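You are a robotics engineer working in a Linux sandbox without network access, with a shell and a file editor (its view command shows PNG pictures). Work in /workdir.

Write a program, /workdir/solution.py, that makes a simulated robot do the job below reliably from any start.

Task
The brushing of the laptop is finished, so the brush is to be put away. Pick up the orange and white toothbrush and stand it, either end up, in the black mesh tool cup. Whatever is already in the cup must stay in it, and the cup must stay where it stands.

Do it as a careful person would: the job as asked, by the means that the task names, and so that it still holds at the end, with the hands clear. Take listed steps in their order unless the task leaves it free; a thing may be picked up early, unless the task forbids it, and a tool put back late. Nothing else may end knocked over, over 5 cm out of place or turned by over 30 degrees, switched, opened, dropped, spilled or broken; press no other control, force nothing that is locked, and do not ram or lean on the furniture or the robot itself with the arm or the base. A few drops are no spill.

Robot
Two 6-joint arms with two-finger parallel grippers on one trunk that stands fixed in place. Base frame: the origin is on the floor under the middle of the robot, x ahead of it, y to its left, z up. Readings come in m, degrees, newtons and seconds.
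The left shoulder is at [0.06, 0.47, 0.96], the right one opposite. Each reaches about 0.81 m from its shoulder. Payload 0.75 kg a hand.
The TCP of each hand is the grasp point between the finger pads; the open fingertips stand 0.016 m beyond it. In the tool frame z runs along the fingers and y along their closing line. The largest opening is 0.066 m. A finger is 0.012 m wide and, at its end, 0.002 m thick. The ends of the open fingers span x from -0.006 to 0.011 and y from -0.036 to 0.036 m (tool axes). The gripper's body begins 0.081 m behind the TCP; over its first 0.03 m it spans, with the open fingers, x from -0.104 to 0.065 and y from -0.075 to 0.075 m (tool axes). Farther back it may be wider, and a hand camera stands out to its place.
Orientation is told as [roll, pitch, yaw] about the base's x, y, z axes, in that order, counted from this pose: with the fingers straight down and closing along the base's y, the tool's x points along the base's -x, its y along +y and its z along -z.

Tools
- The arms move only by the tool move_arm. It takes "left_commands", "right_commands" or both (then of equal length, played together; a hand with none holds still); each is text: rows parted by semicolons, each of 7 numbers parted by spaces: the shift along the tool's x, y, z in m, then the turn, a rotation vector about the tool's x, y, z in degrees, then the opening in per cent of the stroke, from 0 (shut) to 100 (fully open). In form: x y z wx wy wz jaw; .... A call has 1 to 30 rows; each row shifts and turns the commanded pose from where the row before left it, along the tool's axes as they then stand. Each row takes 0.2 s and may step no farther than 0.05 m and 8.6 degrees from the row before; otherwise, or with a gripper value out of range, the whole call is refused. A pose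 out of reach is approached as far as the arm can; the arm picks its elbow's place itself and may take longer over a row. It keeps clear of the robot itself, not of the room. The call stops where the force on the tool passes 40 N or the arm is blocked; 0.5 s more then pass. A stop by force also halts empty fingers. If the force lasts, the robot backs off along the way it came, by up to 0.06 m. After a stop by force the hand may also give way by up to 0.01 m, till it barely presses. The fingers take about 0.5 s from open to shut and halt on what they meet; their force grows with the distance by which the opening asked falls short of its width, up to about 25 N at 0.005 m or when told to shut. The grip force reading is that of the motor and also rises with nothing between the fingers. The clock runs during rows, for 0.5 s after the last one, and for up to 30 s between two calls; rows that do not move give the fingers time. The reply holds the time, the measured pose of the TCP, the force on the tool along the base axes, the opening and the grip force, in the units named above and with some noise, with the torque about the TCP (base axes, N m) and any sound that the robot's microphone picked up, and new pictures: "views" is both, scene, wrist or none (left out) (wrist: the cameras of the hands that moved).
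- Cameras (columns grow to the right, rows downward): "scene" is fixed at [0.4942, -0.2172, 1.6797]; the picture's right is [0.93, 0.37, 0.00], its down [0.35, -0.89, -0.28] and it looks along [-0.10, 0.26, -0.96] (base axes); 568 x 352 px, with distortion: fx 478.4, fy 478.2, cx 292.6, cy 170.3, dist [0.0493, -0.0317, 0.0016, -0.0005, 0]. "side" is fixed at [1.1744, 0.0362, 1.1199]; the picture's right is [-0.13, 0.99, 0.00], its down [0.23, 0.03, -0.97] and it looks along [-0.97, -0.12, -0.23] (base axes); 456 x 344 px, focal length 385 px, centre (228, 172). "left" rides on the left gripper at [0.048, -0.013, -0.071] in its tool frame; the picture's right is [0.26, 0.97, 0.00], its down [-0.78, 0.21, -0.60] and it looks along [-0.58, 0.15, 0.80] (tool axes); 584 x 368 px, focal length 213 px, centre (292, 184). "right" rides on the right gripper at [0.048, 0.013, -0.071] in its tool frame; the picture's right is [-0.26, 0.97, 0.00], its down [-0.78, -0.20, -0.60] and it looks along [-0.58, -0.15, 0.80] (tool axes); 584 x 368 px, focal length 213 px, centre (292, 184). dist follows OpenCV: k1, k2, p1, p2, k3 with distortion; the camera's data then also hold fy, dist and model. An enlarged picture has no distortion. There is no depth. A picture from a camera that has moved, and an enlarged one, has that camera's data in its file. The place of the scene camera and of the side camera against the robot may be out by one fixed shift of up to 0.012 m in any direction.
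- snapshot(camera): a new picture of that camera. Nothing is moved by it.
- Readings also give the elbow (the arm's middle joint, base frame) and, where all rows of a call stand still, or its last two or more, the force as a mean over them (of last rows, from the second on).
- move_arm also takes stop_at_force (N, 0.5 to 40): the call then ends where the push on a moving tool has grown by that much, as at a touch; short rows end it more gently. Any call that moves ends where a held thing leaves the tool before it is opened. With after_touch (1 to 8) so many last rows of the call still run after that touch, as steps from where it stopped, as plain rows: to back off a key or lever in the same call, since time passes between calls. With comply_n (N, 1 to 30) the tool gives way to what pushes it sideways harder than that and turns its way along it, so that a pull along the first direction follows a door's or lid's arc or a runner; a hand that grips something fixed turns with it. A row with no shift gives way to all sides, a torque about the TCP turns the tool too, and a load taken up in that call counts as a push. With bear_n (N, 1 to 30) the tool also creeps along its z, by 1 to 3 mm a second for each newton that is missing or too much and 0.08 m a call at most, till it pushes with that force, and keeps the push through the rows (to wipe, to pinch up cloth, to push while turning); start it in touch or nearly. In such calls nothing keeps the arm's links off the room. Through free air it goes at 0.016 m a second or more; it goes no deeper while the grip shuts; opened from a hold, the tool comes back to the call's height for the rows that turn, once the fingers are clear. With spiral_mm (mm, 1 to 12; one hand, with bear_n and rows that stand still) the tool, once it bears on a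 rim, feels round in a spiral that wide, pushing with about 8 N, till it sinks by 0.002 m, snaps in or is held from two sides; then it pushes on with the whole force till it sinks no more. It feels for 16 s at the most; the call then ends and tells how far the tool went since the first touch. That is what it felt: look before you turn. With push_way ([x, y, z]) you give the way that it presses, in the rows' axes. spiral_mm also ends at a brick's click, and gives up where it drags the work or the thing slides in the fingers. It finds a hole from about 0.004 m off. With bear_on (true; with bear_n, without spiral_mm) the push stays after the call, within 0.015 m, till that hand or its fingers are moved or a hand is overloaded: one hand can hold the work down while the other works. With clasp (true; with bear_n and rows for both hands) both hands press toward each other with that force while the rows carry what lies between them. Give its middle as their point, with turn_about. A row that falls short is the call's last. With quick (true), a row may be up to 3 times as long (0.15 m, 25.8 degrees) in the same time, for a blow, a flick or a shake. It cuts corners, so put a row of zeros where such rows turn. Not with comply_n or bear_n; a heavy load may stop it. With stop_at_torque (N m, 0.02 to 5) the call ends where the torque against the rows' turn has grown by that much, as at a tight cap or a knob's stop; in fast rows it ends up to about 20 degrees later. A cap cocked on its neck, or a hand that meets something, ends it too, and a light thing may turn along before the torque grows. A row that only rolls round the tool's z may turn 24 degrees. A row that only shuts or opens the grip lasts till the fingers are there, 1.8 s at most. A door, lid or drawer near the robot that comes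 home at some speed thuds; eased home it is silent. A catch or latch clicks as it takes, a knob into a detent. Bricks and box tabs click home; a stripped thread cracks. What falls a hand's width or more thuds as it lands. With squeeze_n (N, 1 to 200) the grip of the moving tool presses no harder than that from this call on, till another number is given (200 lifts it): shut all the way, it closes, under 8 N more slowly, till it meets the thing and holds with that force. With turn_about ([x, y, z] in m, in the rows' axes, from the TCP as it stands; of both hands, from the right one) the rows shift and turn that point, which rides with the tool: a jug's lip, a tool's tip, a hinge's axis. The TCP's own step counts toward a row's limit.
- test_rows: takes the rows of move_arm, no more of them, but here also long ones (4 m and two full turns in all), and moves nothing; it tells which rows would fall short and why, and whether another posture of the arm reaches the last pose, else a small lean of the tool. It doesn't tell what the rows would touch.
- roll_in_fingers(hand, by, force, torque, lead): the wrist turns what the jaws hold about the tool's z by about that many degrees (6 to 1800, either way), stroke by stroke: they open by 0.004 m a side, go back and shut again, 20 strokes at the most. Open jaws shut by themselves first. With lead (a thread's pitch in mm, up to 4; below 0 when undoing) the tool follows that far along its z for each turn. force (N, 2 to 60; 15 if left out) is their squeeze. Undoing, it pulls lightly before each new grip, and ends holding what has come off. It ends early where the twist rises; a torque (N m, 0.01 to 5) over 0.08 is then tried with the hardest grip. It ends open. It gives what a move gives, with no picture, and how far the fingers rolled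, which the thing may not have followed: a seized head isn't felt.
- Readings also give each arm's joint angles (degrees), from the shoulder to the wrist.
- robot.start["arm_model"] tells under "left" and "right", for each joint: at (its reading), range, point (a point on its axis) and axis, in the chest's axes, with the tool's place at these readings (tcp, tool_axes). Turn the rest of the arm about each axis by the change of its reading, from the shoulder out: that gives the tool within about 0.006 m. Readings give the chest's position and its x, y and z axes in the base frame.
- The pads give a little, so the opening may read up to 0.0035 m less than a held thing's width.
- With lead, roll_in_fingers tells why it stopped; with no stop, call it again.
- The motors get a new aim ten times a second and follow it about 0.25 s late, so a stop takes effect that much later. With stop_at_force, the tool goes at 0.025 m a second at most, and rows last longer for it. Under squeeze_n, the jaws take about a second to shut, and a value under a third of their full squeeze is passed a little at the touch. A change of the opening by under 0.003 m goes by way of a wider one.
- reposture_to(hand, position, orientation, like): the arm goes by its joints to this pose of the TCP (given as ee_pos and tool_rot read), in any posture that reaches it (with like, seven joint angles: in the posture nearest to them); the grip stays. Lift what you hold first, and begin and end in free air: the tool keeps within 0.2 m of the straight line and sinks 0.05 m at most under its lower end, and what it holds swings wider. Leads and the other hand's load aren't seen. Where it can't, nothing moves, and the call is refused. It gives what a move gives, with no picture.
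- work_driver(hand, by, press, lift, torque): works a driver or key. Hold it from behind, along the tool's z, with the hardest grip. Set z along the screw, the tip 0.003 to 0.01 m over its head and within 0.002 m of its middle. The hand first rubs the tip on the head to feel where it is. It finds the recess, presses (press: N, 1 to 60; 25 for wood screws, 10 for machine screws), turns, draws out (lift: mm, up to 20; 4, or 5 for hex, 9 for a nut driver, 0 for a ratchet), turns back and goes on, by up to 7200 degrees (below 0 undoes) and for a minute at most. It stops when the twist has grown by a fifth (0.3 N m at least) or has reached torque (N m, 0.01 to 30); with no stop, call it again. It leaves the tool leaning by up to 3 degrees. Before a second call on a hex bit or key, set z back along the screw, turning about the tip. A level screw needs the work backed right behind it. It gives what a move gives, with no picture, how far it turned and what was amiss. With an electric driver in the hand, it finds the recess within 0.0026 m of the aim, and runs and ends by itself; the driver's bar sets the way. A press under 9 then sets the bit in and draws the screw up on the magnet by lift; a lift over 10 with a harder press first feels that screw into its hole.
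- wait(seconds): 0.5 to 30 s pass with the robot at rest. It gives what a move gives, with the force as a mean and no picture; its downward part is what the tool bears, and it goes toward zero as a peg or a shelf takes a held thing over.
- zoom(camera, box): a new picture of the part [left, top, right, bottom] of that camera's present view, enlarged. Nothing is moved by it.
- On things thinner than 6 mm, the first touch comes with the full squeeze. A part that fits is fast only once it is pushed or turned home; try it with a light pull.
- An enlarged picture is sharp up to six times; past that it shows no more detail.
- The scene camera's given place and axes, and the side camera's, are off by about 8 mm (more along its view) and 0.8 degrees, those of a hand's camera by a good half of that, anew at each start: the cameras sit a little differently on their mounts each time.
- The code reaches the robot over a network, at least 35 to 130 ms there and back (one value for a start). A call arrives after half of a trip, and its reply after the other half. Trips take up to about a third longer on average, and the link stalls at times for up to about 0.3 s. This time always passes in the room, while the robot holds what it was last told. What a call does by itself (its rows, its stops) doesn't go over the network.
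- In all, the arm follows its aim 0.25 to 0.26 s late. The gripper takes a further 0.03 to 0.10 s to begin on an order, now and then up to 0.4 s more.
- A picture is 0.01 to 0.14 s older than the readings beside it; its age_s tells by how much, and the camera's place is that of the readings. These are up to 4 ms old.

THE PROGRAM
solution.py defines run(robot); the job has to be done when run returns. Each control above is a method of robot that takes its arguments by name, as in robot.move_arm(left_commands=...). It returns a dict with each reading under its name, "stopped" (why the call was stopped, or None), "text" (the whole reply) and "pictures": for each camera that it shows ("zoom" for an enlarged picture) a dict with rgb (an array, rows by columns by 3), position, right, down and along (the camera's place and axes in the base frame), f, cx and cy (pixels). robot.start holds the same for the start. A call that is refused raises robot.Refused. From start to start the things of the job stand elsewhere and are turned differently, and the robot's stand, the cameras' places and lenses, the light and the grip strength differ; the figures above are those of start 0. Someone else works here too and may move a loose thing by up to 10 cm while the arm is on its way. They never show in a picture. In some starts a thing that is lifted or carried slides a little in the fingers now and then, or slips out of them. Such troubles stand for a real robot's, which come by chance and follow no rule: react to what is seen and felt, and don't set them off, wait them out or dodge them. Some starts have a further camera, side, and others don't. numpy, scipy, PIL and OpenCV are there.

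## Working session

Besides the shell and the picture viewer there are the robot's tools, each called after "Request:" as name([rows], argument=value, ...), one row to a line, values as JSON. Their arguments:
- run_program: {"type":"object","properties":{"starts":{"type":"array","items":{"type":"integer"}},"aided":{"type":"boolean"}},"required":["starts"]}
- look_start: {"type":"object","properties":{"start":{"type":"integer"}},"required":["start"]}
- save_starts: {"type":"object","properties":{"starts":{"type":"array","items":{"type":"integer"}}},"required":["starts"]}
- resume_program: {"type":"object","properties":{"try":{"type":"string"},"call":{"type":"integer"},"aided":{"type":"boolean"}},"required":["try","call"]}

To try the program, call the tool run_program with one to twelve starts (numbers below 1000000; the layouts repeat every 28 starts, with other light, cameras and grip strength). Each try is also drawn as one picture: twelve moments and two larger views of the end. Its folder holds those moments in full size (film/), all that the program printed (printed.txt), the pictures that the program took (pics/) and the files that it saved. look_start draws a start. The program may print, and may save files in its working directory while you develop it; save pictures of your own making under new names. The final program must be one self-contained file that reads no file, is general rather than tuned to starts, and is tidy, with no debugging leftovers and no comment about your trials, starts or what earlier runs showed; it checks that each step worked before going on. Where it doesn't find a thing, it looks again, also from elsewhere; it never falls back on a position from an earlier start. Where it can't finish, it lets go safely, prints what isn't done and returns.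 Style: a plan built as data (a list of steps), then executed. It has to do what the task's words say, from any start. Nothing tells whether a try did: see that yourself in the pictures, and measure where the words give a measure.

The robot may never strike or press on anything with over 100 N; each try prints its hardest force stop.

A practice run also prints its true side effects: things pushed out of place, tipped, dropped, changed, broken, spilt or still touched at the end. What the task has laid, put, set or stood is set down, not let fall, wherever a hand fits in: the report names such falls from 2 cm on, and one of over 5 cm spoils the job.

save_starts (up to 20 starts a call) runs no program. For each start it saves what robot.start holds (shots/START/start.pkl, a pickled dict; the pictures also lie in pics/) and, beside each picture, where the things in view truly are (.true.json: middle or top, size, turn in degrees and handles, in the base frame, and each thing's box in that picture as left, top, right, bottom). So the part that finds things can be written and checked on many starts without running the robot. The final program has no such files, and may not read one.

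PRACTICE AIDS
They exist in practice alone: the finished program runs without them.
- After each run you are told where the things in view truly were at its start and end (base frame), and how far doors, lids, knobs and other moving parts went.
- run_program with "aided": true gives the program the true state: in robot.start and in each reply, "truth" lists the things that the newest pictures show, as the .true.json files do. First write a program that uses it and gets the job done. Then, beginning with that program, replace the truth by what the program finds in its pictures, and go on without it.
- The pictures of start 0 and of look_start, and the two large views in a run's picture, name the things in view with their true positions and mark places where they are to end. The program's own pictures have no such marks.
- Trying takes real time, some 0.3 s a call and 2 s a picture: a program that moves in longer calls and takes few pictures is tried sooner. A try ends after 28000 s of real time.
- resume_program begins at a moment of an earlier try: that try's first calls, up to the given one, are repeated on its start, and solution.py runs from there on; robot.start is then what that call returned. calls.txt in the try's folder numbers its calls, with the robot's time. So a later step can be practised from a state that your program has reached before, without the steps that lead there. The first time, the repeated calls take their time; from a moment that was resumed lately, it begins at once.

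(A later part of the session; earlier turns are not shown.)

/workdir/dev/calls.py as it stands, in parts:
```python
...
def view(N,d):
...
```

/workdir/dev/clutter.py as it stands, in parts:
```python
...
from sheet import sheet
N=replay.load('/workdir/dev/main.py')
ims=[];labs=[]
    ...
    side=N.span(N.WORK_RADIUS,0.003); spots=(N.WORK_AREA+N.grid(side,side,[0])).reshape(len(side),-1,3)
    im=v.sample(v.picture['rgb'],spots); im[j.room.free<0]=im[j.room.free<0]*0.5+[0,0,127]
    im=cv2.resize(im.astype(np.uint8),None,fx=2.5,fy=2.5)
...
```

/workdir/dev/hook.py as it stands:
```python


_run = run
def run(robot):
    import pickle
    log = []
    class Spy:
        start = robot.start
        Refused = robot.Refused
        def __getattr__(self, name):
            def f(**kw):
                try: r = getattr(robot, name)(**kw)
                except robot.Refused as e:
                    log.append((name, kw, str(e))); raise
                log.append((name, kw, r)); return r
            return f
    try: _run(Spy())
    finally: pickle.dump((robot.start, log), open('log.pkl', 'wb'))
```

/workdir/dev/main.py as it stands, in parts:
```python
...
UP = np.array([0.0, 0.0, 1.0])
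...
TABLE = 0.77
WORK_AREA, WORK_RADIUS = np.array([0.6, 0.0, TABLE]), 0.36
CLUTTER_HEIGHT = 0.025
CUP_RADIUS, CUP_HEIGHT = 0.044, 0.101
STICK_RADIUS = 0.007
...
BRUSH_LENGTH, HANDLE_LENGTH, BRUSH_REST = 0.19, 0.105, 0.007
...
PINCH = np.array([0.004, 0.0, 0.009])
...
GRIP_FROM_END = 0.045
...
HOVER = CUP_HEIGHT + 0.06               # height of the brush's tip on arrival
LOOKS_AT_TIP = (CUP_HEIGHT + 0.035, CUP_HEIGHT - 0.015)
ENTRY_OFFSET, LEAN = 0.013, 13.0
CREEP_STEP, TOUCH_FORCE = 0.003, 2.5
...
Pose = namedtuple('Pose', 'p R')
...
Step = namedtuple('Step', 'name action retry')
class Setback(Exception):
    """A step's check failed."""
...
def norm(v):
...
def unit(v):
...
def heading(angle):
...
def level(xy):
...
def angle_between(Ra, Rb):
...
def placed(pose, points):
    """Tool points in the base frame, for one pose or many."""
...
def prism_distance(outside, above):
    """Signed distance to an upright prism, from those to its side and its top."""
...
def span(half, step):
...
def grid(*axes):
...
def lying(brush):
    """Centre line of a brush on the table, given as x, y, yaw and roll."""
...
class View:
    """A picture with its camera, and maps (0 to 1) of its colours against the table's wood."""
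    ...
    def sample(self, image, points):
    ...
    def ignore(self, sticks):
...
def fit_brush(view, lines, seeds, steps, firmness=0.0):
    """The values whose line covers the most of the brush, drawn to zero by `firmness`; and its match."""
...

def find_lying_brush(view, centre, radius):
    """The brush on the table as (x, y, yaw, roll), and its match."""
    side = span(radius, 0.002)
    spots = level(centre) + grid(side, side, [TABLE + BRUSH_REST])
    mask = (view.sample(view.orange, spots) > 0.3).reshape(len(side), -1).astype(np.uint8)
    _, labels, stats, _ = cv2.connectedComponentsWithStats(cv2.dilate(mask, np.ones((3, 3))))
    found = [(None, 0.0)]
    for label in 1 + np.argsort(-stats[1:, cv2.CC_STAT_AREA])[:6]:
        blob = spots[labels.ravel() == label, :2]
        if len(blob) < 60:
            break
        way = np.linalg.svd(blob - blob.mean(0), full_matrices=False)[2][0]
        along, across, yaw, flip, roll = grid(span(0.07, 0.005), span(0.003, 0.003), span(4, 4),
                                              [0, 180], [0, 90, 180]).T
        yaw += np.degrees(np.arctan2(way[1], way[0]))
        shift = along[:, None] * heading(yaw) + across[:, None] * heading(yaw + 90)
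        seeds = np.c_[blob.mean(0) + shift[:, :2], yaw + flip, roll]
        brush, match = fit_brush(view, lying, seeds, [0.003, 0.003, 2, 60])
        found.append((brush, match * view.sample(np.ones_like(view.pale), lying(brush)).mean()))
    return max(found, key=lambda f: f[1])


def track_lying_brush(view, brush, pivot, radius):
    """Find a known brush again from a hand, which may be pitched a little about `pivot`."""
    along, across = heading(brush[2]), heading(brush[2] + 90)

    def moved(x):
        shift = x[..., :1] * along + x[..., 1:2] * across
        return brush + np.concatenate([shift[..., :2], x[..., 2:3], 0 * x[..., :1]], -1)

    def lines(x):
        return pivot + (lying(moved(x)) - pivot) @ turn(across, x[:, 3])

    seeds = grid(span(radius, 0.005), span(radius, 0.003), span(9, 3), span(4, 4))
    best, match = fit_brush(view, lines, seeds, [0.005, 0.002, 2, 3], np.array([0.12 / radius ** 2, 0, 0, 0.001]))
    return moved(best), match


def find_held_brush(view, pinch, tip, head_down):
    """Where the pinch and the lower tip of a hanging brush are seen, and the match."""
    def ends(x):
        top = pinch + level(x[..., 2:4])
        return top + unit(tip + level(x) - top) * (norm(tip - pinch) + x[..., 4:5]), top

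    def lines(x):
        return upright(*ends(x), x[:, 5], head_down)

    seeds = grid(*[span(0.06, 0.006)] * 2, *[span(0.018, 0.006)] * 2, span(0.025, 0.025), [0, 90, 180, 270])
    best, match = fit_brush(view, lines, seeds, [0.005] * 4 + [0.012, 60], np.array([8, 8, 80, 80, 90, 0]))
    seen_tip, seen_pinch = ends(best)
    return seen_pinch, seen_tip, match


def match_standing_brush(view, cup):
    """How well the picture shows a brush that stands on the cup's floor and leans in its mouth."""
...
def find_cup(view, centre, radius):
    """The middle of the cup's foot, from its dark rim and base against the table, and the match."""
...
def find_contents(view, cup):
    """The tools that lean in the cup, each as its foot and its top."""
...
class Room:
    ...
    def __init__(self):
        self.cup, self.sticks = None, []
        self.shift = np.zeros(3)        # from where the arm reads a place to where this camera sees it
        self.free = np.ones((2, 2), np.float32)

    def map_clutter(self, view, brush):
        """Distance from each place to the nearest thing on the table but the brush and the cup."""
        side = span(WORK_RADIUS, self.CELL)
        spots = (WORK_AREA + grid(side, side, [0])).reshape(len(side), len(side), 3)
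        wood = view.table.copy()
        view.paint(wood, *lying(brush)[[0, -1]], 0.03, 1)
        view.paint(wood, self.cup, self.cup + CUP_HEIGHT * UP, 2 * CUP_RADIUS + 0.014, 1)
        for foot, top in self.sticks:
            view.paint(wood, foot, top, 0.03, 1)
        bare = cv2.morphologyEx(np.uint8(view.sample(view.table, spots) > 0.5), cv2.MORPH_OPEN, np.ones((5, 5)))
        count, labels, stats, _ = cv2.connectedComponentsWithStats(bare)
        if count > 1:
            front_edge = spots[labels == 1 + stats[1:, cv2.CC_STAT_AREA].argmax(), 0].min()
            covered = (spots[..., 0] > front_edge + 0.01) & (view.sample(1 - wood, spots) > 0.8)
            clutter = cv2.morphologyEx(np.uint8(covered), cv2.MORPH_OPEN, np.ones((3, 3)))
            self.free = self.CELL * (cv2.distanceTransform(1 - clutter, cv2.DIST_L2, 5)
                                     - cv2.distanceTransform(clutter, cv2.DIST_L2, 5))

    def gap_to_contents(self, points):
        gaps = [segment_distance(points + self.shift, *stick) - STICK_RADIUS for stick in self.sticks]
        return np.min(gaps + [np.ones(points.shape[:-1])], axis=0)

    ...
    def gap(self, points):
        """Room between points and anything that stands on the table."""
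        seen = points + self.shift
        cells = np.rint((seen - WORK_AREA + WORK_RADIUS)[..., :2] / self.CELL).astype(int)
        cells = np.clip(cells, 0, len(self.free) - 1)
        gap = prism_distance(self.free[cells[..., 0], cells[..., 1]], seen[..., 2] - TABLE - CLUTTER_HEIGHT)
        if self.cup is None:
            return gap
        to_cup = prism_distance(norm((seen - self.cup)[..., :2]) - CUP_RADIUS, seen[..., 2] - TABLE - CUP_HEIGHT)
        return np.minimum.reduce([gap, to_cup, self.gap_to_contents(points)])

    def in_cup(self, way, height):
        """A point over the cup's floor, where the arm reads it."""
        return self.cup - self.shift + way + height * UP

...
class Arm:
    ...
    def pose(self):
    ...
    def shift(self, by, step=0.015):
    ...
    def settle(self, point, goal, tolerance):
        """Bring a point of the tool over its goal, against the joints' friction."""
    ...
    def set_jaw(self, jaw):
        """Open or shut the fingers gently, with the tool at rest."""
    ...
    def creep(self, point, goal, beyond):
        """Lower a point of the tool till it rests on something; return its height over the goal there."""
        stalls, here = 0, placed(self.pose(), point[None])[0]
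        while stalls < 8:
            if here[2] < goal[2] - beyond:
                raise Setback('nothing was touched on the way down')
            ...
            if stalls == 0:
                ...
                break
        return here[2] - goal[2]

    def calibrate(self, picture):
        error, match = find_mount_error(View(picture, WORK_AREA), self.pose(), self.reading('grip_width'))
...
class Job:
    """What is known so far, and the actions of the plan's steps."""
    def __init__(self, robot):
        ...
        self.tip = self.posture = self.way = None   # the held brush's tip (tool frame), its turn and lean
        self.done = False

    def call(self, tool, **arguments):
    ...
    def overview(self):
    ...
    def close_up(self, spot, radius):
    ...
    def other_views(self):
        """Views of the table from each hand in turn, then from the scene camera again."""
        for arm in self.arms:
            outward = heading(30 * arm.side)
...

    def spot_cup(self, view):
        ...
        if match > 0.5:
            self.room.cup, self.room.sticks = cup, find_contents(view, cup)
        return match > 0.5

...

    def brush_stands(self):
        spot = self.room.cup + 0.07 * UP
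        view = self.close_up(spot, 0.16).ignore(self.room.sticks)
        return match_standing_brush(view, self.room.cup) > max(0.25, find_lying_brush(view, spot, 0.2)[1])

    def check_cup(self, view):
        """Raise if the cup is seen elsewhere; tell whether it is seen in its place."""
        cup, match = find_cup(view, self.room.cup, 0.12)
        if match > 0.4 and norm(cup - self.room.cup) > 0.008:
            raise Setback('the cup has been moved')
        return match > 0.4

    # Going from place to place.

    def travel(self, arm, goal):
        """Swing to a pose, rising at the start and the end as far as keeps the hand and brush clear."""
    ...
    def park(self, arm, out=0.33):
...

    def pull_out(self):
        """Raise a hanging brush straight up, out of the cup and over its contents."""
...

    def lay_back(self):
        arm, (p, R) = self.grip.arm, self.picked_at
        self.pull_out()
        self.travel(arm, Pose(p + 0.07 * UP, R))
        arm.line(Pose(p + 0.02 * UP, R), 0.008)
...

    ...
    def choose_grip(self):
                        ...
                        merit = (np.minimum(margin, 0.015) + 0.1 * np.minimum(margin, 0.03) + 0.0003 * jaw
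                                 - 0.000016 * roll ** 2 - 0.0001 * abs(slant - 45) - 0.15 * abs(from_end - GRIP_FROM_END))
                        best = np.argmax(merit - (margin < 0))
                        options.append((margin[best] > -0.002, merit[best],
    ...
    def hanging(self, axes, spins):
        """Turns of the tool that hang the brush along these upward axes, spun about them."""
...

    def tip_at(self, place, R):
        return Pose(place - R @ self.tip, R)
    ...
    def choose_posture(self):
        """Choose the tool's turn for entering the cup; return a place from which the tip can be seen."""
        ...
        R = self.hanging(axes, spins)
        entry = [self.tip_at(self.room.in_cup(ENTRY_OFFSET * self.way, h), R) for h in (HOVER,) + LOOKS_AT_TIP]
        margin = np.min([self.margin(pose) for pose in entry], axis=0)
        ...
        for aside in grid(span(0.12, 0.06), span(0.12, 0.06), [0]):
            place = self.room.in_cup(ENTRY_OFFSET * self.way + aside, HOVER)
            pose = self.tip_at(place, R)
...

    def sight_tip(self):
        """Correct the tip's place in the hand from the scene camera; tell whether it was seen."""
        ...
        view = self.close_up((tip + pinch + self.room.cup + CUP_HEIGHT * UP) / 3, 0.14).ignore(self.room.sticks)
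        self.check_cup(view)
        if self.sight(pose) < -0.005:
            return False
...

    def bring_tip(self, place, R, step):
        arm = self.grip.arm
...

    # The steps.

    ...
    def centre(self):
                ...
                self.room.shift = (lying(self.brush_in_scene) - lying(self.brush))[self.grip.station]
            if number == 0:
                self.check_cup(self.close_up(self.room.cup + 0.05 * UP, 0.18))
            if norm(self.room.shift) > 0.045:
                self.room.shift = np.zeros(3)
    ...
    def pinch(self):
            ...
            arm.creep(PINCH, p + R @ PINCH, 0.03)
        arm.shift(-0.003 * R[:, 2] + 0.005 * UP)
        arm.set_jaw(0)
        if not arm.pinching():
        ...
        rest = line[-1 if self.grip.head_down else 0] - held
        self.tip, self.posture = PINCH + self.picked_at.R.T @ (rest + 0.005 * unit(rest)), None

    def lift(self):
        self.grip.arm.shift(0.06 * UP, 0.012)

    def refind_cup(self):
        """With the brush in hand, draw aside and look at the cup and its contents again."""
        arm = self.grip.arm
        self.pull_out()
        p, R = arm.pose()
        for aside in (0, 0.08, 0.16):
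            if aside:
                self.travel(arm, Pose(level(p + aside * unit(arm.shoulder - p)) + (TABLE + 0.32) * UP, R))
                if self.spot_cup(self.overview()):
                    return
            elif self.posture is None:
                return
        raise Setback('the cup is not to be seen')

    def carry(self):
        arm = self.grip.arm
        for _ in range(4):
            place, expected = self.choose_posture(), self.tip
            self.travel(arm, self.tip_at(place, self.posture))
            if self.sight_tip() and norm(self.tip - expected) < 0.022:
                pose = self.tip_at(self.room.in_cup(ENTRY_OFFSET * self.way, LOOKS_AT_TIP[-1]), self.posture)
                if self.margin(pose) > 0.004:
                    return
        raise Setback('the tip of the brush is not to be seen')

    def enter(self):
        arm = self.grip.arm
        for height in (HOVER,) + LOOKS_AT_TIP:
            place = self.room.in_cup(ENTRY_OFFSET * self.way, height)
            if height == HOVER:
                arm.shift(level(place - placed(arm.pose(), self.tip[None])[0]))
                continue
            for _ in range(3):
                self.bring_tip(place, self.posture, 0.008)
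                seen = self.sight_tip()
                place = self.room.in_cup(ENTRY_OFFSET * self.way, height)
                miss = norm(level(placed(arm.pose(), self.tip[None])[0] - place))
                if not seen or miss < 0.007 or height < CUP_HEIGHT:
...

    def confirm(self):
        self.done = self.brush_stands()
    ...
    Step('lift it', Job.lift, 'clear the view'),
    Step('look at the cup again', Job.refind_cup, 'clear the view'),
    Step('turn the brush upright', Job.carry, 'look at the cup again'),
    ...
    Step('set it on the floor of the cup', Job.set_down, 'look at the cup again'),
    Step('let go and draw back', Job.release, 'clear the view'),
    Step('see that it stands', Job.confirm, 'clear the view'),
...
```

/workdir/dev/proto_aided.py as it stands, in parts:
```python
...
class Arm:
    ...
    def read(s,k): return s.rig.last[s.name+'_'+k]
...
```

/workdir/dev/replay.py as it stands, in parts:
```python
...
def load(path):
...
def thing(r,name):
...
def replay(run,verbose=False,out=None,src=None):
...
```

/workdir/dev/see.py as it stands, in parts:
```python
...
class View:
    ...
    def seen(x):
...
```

View /tmp/a.png

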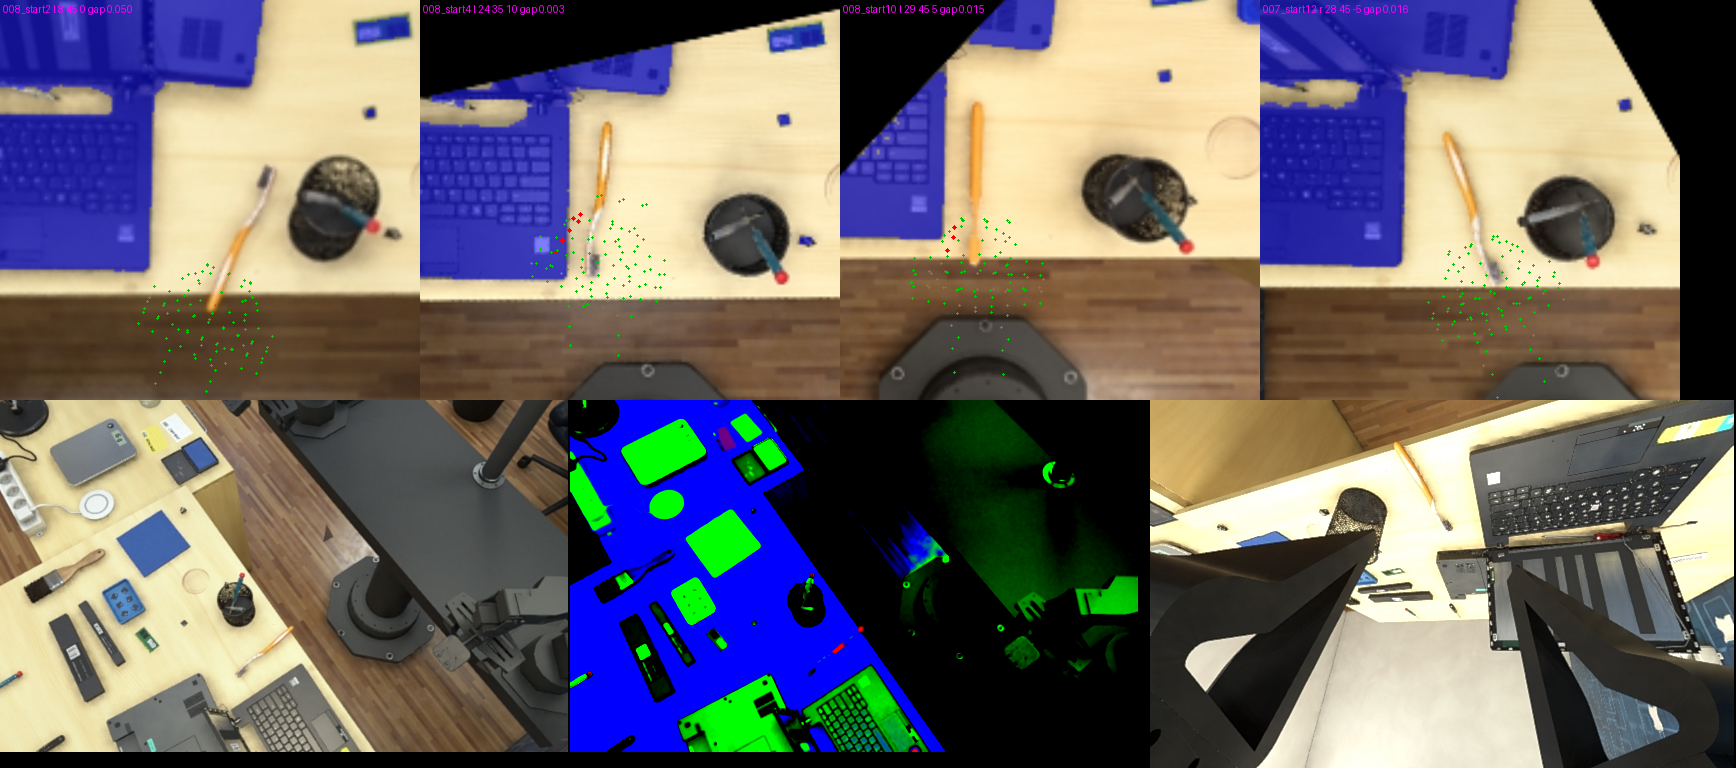

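```bash
cd /workdir; python3 - <<'E'
s=open('dev/main.py').read()
a=s.index("def find_lying_brush("); b=s.index("def track_lying_brush(")
s=s[:a]+'''def find_lying_brush(view, centre, radius):
    """The brush on the table as (x, y, yaw, roll), and its match. Orange bars give the places to try."""
    side, near, yaws = span(radius, 0.003), span(0.054, 0.003), np.arange(0.0, 180, 6)
    spots = level(centre) + grid(side, side, [TABLE + BRUSH_REST])
    orange = view.sample(view.orange, spots).reshape(len(side), -1)
    along, across = (grid(near, near, [0]) @ heading(yaws + angle).T for angle in (0, 90))

    def stripe(offset):
        masks = (abs(along) < 0.05) & (abs(across - offset) < 0.006)
        return np.array([cv2.filter2D(orange, -1, (m / m.sum()).reshape(len(near), -1)).ravel() for m in masks.T])

    bars = stripe(0) - np.maximum(stripe(-0.018), stripe(0.018))
    found = []
    for _ in range(6):
        way, spot = np.unravel_index(bars.argmax(), bars.shape)
        bars[:, norm(spots - spots[spot]) < 0.06] = -1
        slide, aside, yaw, flip, roll = grid(span(0.09, 0.006), span(0.006, 0.003), yaws[way] + span(6, 3),
                                             [0, 180], [0, 90, 180]).T
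        middles = spots[spot] + slide[:, None] * heading(yaw) + aside[:, None] * heading(yaw + 90)
        brush, match = fit_brush(view, lying, np.c_[middles[:, :2], yaw + flip, roll], [0.004, 0.004, 2, 60])
        line = lying(brush)
        shown = view.sample(np.ones_like(view.pale), line).mean()
        found.append((brush, match * shown * (view.sample(view.orange, line).mean() > 0.03)))
    return max(found, key=lambda f: f[1])


'''+s[b:]
open('dev/main.py','w').write(s)
E
cat > /tmp/t.py <<'E'
import sys; sys.path.insert(0,'/workdir/dev')
from main import *
import pickle,json,time,glob,replay
st,log=pickle.load(open('/workdir/runs/008_start8/log.pkl','rb'))
t=time.time();print(find_lying_brush(View(log[2][2]['pictures']['scene'],WORK_AREA),WORK_AREA,0.36),time.time()-t)
print(find_lying_brush(View(log[5][2]['pictures']['left'],WORK_AREA),WORK_AREA,0.36))
row=[]
for s in range(40):
    st=pickle.load(open(f'shots/{s}/start.pkl','rb'))
    n=find_lying_brush(View(st['pictures']['scene'],WORK_AREA),WORK_AREA,0.36)
    T={t['name']:t for t in json.load(open(f'shots/{s}/pics/000_scene.true.json'))['things']}['orange toothbrush']
    row.append('%d: %.2f e%.0f y%.0f'%(s,n[1],1000*np.linalg.norm(n[0][:2]-T['centre'][:2]),(n[0][2]-T['yaw']+180)%360-180))
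print(' | '.join(row))
for run in sorted(glob.glob('runs/008*')):
    st,log=pickle.load(open(run+'/log.pkl','rb')); T=replay.thing(st,'orange toothbrush'); c=np.array(T['centre']); cup=np.array(replay.thing(st,'mesh tool cup')['centre'])
    z=[r['pictures']['zoom'] for n,k,r in log if n=='zoom']
    n=find_lying_brush(View(z[1],c),c,0.15); e=find_lying_brush(View(z[-1],cup),cup,0.2); o=find_lying_brush(View(log[2][2]['pictures']['scene'],WORK_AREA),WORK_AREA,0.36)
    print(run,'over %.2f zoom %.2f e%.0f y%.0f'%(o[1],n[1],1000*np.linalg.norm(n[0][:2]-T['centre'][:2]),(n[0][2]-T['yaw']+180)%360-180),'end lying %.2f'%e[1],'stand %.2f'%match_standing_brush(View(z[-1],cup),level(cup)+TABLE*UP))
E
python3 /tmp/t.py
```

```text
(array([  0.564,   0.052,   7.   , -30.   ]), np.float64(0.24020273123755187)) 0.5755894184112549
(array([  0.478,   0.04 , 190.5  ,   0.   ]), np.float64(0.28437031984693145))
0: 0.37 e24 y-0 | 1: 0.64 e8 y0 | 2: 0.38 e3 y-0 | 3: 0.62 e11 y0 | 4: 0.64 e6 y0 | 5: 0.73 e10 y-0 | 6: 0.60 e3 y0 | 7: 0.62 e13 y1 | 8: 0.29 e15 y-0 | 9: 0.61 e15 y-1 | 10: 0.78 e3 y-0 | 11: 0.42 e87 y179 | 12: 0.60 e13 y-1 | 13: 0.46 e11 y-1 | 14: 0.63 e14 y0 | 15: 0.57 e15 y0 | 16: 0.47 e4 y-0 | 17: 0.56 e9 y0 | 18: 0.56 e9 y-0 | 19: 0.45 e25 y-0 | 20: 0.65 e10 y0 | 21: 0.62 e22 y0 | 22: 0.60 e7 y0 | 23: 0.58 e9 y0 | 24: 0.51 e16 y0 | 25: 0.64 e10 y-1 | 26: 0.44 e7 y-1 | 27: 0.80 e4 y0 | 28: 0.43 e20 y1 | 29: 0.57 e10 y-1 | 30: 0.68 e5 y-0 | 31: 0.51 e5 y-1 | 32: 0.62 e10 y-0 | 33: 0.79 e8 y0 | 34: 0.49 e16 y-0 | 35: 0.63 e23 y1 | 36: 0.49 e20 y-0 | 37: 0.55 e12 y-0 | 38: 0.79 e8 y-0 | 39: 0.50 e30 y-2
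runs/008_start10 over 0.76 zoom 0.84 e3 y-1 end lying 0.40 stand 0.72
runs/008_start2 over 0.33 zoom 0.74 e5 y-0 end lying 0.27 stand 0.72
runs/008_start4 over 0.63 zoom 0.80 e6 y-0 end lying 0.43 stand 0.74
runs/008_start5 over 0.71 zoom 0.82 e10 y-1 end lying 0.83 stand 0.00
runs/008_start8 over 0.24 zoom 0.80 e13 y-0 end lying 0.45 stand 0.65
runs/008_start9 over 0.60 zoom 0.78 e15 y-2 end lying 0.49 stand 0.64
```

```bash
cd /workdir; cat > /tmp/t.py <<'E'
import sys; sys.path.insert(0,'/workdir/dev')
from main import *
import pickle,glob,replay
for run in sorted(glob.glob('runs/00[678]*')):
    L=pickle.load(open(run+'/log.pkl','rb'))
    log=L[1] if isinstance(L,tuple) else L
    cup=[replay.thing(r,'mesh tool cup') for n,k,r in log if replay.thing(r,'mesh tool cup')][0]; cup=level(np.array(cup['centre']))+TABLE*UP
    row=[]
    for n,k,r in log:
        if n=='zoom':
            c,m=find_cup(View(r['pictures']['zoom'],cup),cup,0.12); row.append('%.2f/%.0f'%(m,1000*norm(c-cup)))
    print(run[5:],' '.join(row))
E
python3 /tmp/t.py
```

```text
006_start10 1.06/5 1.10/5 1.05/5 1.01/5 0.74/5 1.08/5
006_start11 0.91/14 0.83/13 0.76/14 0.68/13 0.60/13 0.94/13
006_start12 0.99/10 0.96/11 0.70/13 0.65/13 0.65/13 0.98/11
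006_start13 1.12/10 0.92/10 1.09/11 1.07/11 0.98/11 1.06/10
006_start2 1.08/7 1.09/7 0.91/8 0.85/7 0.74/6 1.08/4
006_start3 1.12/13 1.10/13 1.08/13 1.10/13 1.01/16 1.14/16
006_start4 1.20/3 1.19/3 1.15/3 1.13/3 0.86/3 1.17/3
006_start5 1.03/10 1.03/9 0.94/9 0.85/10 0.79/10 0.90/10
006_start6 1.13/5 1.02/5 0.86/6 0.84/6 0.74/6 1.04/6
006_start7 0.99/10 1.02/10 0.97/10 0.99/9 0.88/9 1.00/10
006_start8 1.16/13 1.13/13 1.18/13 1.05/13 0.75/12 1.20/10
006_start9 0.99/17 0.96/17 0.94/17 0.80/17 0.75/16 0.93/17
007_start12 0.93/10 0.72/10 0.97/10 0.88/10 0.95/10 0.94/10 0.94/10
007_start2 1.08/7 0.99/6 1.08/7 1.09/7 1.08/7 1.07/11 1.08/11 1.07/11 1.09/11 0.92/11 0.89/11 1.05/11
008_start10 1.07/5 0.78/4 1.07/5 0.78/4 1.08/5 1.03/5 1.05/5 1.00/5 1.02/5
008_start2 1.08/7 0.99/6 1.07/7 0.97/6 1.03/7 0.95/7 0.93/7 1.07/5
008_start4 1.20/3 1.19/3 1.18/5 1.14/4 1.14/4 1.12/4 1.13/15
008_start5 1.05/9 1.05/9 1.05/9 1.05/9 1.05/9 1.05/9 1.05/9 1.04/9 1.05/9 1.05/9 1.05/9 1.05/9 1.05/9 1.04/9 1.05/9 1.05/9
008_start8 1.18/13 0.57/13 1.14/13 1.15/13 1.14/13 1.13/14 1.10/19
008_start9 0.98/17 0.97/17 0.96/17 0.87/17 0.89/17 0.86/17 0.96/17
```

```bash
cd /workdir; python3 - <<'E'
s=open('dev/main.py').read()
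def rep(a,b):
    global s
    assert s.count(a)==1,(s.count(a),a)
    s=s.replace(a,b)
def between(a,b,new):
    global s
    i=s.index(a); j=s.index(b,i); s=s[:i]+new+s[j:]
rep("span(0.025, 0.025), [0, 90, 180, 270])","span(0.02, 0.02), [0, 90, 180, 270])")
rep("[0.005] * 4 + [0.012, 60], np.array([8, 8, 80, 80, 90, 0])","[0.005] * 4 + [0, 60], np.array([8, 8, 60, 60, 100, 0])")
rep("CLUTTER_HEIGHT = 0.025\n","LOW_CLUTTER, TALL_CLUTTER = 0.025, 0.2       # the laptop's base; its screen and what stands as far back\nTALL_FROM_EDGE = 0.225\n")
rep("        self.free = np.ones((2, 2), np.float32)\n","        self.free = []                  # (height, map of the distance to things of that height)\n")
between("            self.free = self.CELL * (","    def gap_to_contents(",'''            tall = clutter * np.uint8(spots[..., 0] > front_edge + TALL_FROM_EDGE)
            self.free = [(height, self.CELL * (cv2.distanceTransform(1 - mask, cv2.DIST_L2, 5)
                                               - cv2.distanceTransform(mask, cv2.DIST_L2, 5)))
                         for height, mask in ((LOW_CLUTTER, clutter), (TALL_CLUTTER, tall)) if mask.any()]

''')
between("        seen = points + self.shift\n","    def in_cup(",'''        seen = points + self.shift
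        above, gaps = seen[..., 2] - TABLE, [self.gap_to_contents(points)]
        cells = np.rint((seen - WORK_AREA + WORK_RADIUS)[..., :2] / self.CELL).astype(int)
        for height, free in self.free:
            x, y = np.moveaxis(np.clip(cells, 0, len(free) - 1), -1, 0)
            gaps.append(prism_distance(free[x, y], above - height))
        if self.cup is not None:
            gaps.append(prism_distance(norm((seen - self.cup)[..., :2]) - CUP_RADIUS, above - CUP_HEIGHT))
        return np.min(gaps, axis=0)

''')
rep('''                break
        return here[2] - goal[2]
''','''                break
        self.shift(stalls * CREEP_STEP * UP)
        return here[2] - goal[2]
''')
rep("LOOKS_AT_TIP = (CUP_HEIGHT + 0.035, CUP_HEIGHT - 0.015)\n","OVER_RIM, UNDER_RIM = CUP_HEIGHT + 0.035, CUP_HEIGHT - 0.015\n")
rep("for h in (HOVER,) + LOOKS_AT_TIP]","for h in (HOVER, OVER_RIM, UNDER_RIM)]")
rep("self.tip_at(self.room.in_cup(ENTRY_OFFSET * self.way, h), R)","self.tip_at(self.mouth(h), R)")
rep("place = self.room.in_cup(ENTRY_OFFSET * self.way + aside, HOVER)","place = self.mouth(HOVER) + aside")
rep("0.15 * abs(from_end - GRIP_FROM_END))","0.15 * abs(from_end - GRIP_FROM_END)\n                                 - 0.15 * max(from_end - GRIP_FROM_END, 0))")
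between("    def brush_stands(self):","    # Going from place",'''    def brush_stands(self):
        spot = self.room.cup + 0.07 * UP
        view = self.close_up(spot, 0.16).ignore(self.room.sticks)
        standing = match_standing_brush(view, self.room.cup)
        return standing > 0.3 and find_lying_brush(view, spot, 0.2)[1] < max(standing, 0.6)

    def cup_in_place(self, view=None):
        view = view or self.close_up(self.room.cup + 0.05 * UP, 0.13)
        cup, match = find_cup(view, self.room.cup, 0.05)
        return match > 0.4 and norm(cup - self.room.cup) < 0.008

''')
rep("            self.room.cup, self.room.sticks = cup, find_contents(view, cup)\n","            self.room.cup, self.room.sticks, self.stirred = cup, find_contents(view, cup), False\n")
rep("        self.done = False\n","        self.stirred = self.done = False            # stirred: the cup's contents may have shifted\n")
between("    def pull_out(self):","    def lay_back(self):","")
rep("        self.pull_out()\n        self.travel(arm, Pose(p + 0.07 * UP, R))","        self.lift()\n        self.travel(arm, Pose(p + 0.07 * UP, R))")
rep("    def tip_at(self, place, R):",'''    def mouth(self, height):
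        """The place for the brush's tip on its way into the cup."""
        return self.room.in_cup(ENTRY_OFFSET * self.way, height)

    def tip_place(self):
        return placed(self.grip.arm.pose(), self.tip[None])[0]

    def tip_miss(self):
        return level(self.mouth(0) - self.tip_place())

    def tip_at(self, place, R):''')
rep("        self.check_cup(view)\n","        if not self.cup_in_place(view):\n            raise Setback('the cup is no longer where it was')\n")
rep('''            if number == 0:
                self.check_cup(self.close_up(self.room.cup + 0.05 * UP, 0.18))
''','''            if number == 0 and not self.cup_in_place():
                raise Setback('the cup is no longer where it was')
''')
rep("        arm.shift(-0.003 * R[:, 2] + 0.005 * UP)\n","        arm.shift(-0.003 * R[:, 2])\n")
rep("        self.tip, self.posture = PINCH + self.picked_at.R.T @ (rest + 0.005 * unit(rest)), None\n","        self.tip = PINCH + self.picked_at.R.T @ (rest + 0.005 * unit(rest))\n")
rep('''    def sight_tip(self):''','''    def resting_posture(self):
        """The turn of the tool, near its present one, in which the brush leans toward the free side."""
        lean, spins = grid([LEAN - 6, LEAN, LEAN + 4], np.arange(0, 360, 5)).T
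        R = self.hanging(unit(UP + np.tan(np.radians(lean))[:, None] * self.way), spins)
        margin = np.min([self.margin(self.tip_at(place, R))
                         for place in (self.mouth(UNDER_RIM), self.room.in_cup(0, 0.01))], axis=0)
        merit = np.minimum(margin, 0.015) - 0.0002 * angle_between(R, self.posture) - 0.0008 * abs(lean - LEAN)
        return R[merit.argmax()]

    def sight_tip(self):''')
between("    def bring_tip(","    # The steps.",'''    def bring_tip(self, place):
        self.grip.arm.line(self.tip_at(place, self.posture), 0.008)
        self.grip.arm.settle(self.tip, place, 0.004)

''')
between("    def lift(self):","    def confirm(self):",'''    def lift(self):
        """Raise the brush straight up, till it is over the cup and its contents."""
        self.grip.arm.shift(max(TABLE + HOVER + 0.02 - self.tip_place()[2], 0) * UP, 0.012)

    def watch_cup(self):
        """See that the cup is as it was; else draw the hand aside and find it anew."""
        if not self.stirred and self.cup_in_place():
            return
        arm, (p, R) = self.grip.arm, self.grip.arm.pose()
        for aside in (0.16, 0.26):
            self.travel(arm, Pose(np.array([p[0], self.room.cup[1] - aside * arm.side, p[2]]), R))
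            if self.spot_cup(self.overview()):
                return
        raise Setback('the cup is not to be seen')

    def carry(self):
        for _ in range(4):
            place, expected = self.choose_posture(), self.tip
            self.travel(self.grip.arm, self.tip_at(place, self.posture))
            if (self.sight_tip() and norm(self.tip - expected) < 0.025
                    and self.margin(self.tip_at(self.mouth(OVER_RIM), self.posture)) > 0.004):
                return
        raise Setback('the tip of the brush is not to be seen')

    def aim(self):
        self.grip.arm.shift(self.tip_miss())
        for _ in range(3):
            self.bring_tip(self.mouth(OVER_RIM))
            if not self.sight_tip() or norm(self.tip_miss()) < 0.007:
                break
        if norm(self.tip_miss()) > 0.015:
            raise Setback('the tip is not over the free part of the cup')

    def enter(self):
        self.posture, self.stirred = self.resting_posture(), True
        self.bring_tip(self.mouth(UNDER_RIM))
        self.sight_tip()
        if norm(self.tip_miss()) > 0.02:
            raise Setback('the tip has not gone into the free part of the cup')

    def set_down(self):
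        foot = self.room.in_cup(0, 0.003)
        self.bring_tip(foot + 0.03 * UP)
        if self.grip.arm.creep(self.tip, foot, 0.035) > 0.035:
            raise Setback('the brush has caught on something above the floor of the cup')

    def release(self):
        self.grip.arm.set_jaw(50)
        self.grip.arm.shift(0.035 * UP, 0.008)
        self.park(self.grip.arm)

''')
between("    Step('look at the cup again'","    Step('let go and",'''    Step('see where the cup is', Job.watch_cup, 'lift it'),
    Step('turn the brush upright', Job.carry, 'lift it'),
    Step('aim its tip', Job.aim, 'lift it'),
    Step('guide the tip into the cup', Job.enter, 'lift it'),
    Step('set it on the floor of the cup', Job.set_down, 'lift it'),
''')
rep('''        """Views of the table from each hand in turn, then from the scene camera again."""
''','''        """Enlarged parts of the scene, views from each hand in turn, then the whole scene again."""
        for spot in WORK_AREA + grid([-0.05, 0.15], [0, -0.2, 0.2], [0]):
            yield self.close_up(spot, 0.17)
''')
open('dev/main.py','w').write(s)
E
sed -i 's/j.room.free<0/j.room.free[0][1]<0/g' dev/clutter.py; python3 dev/clutter.py runs/008_start2 && cat dev/main.py dev/hook.py > solution.py
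```

```text
(no output)
```

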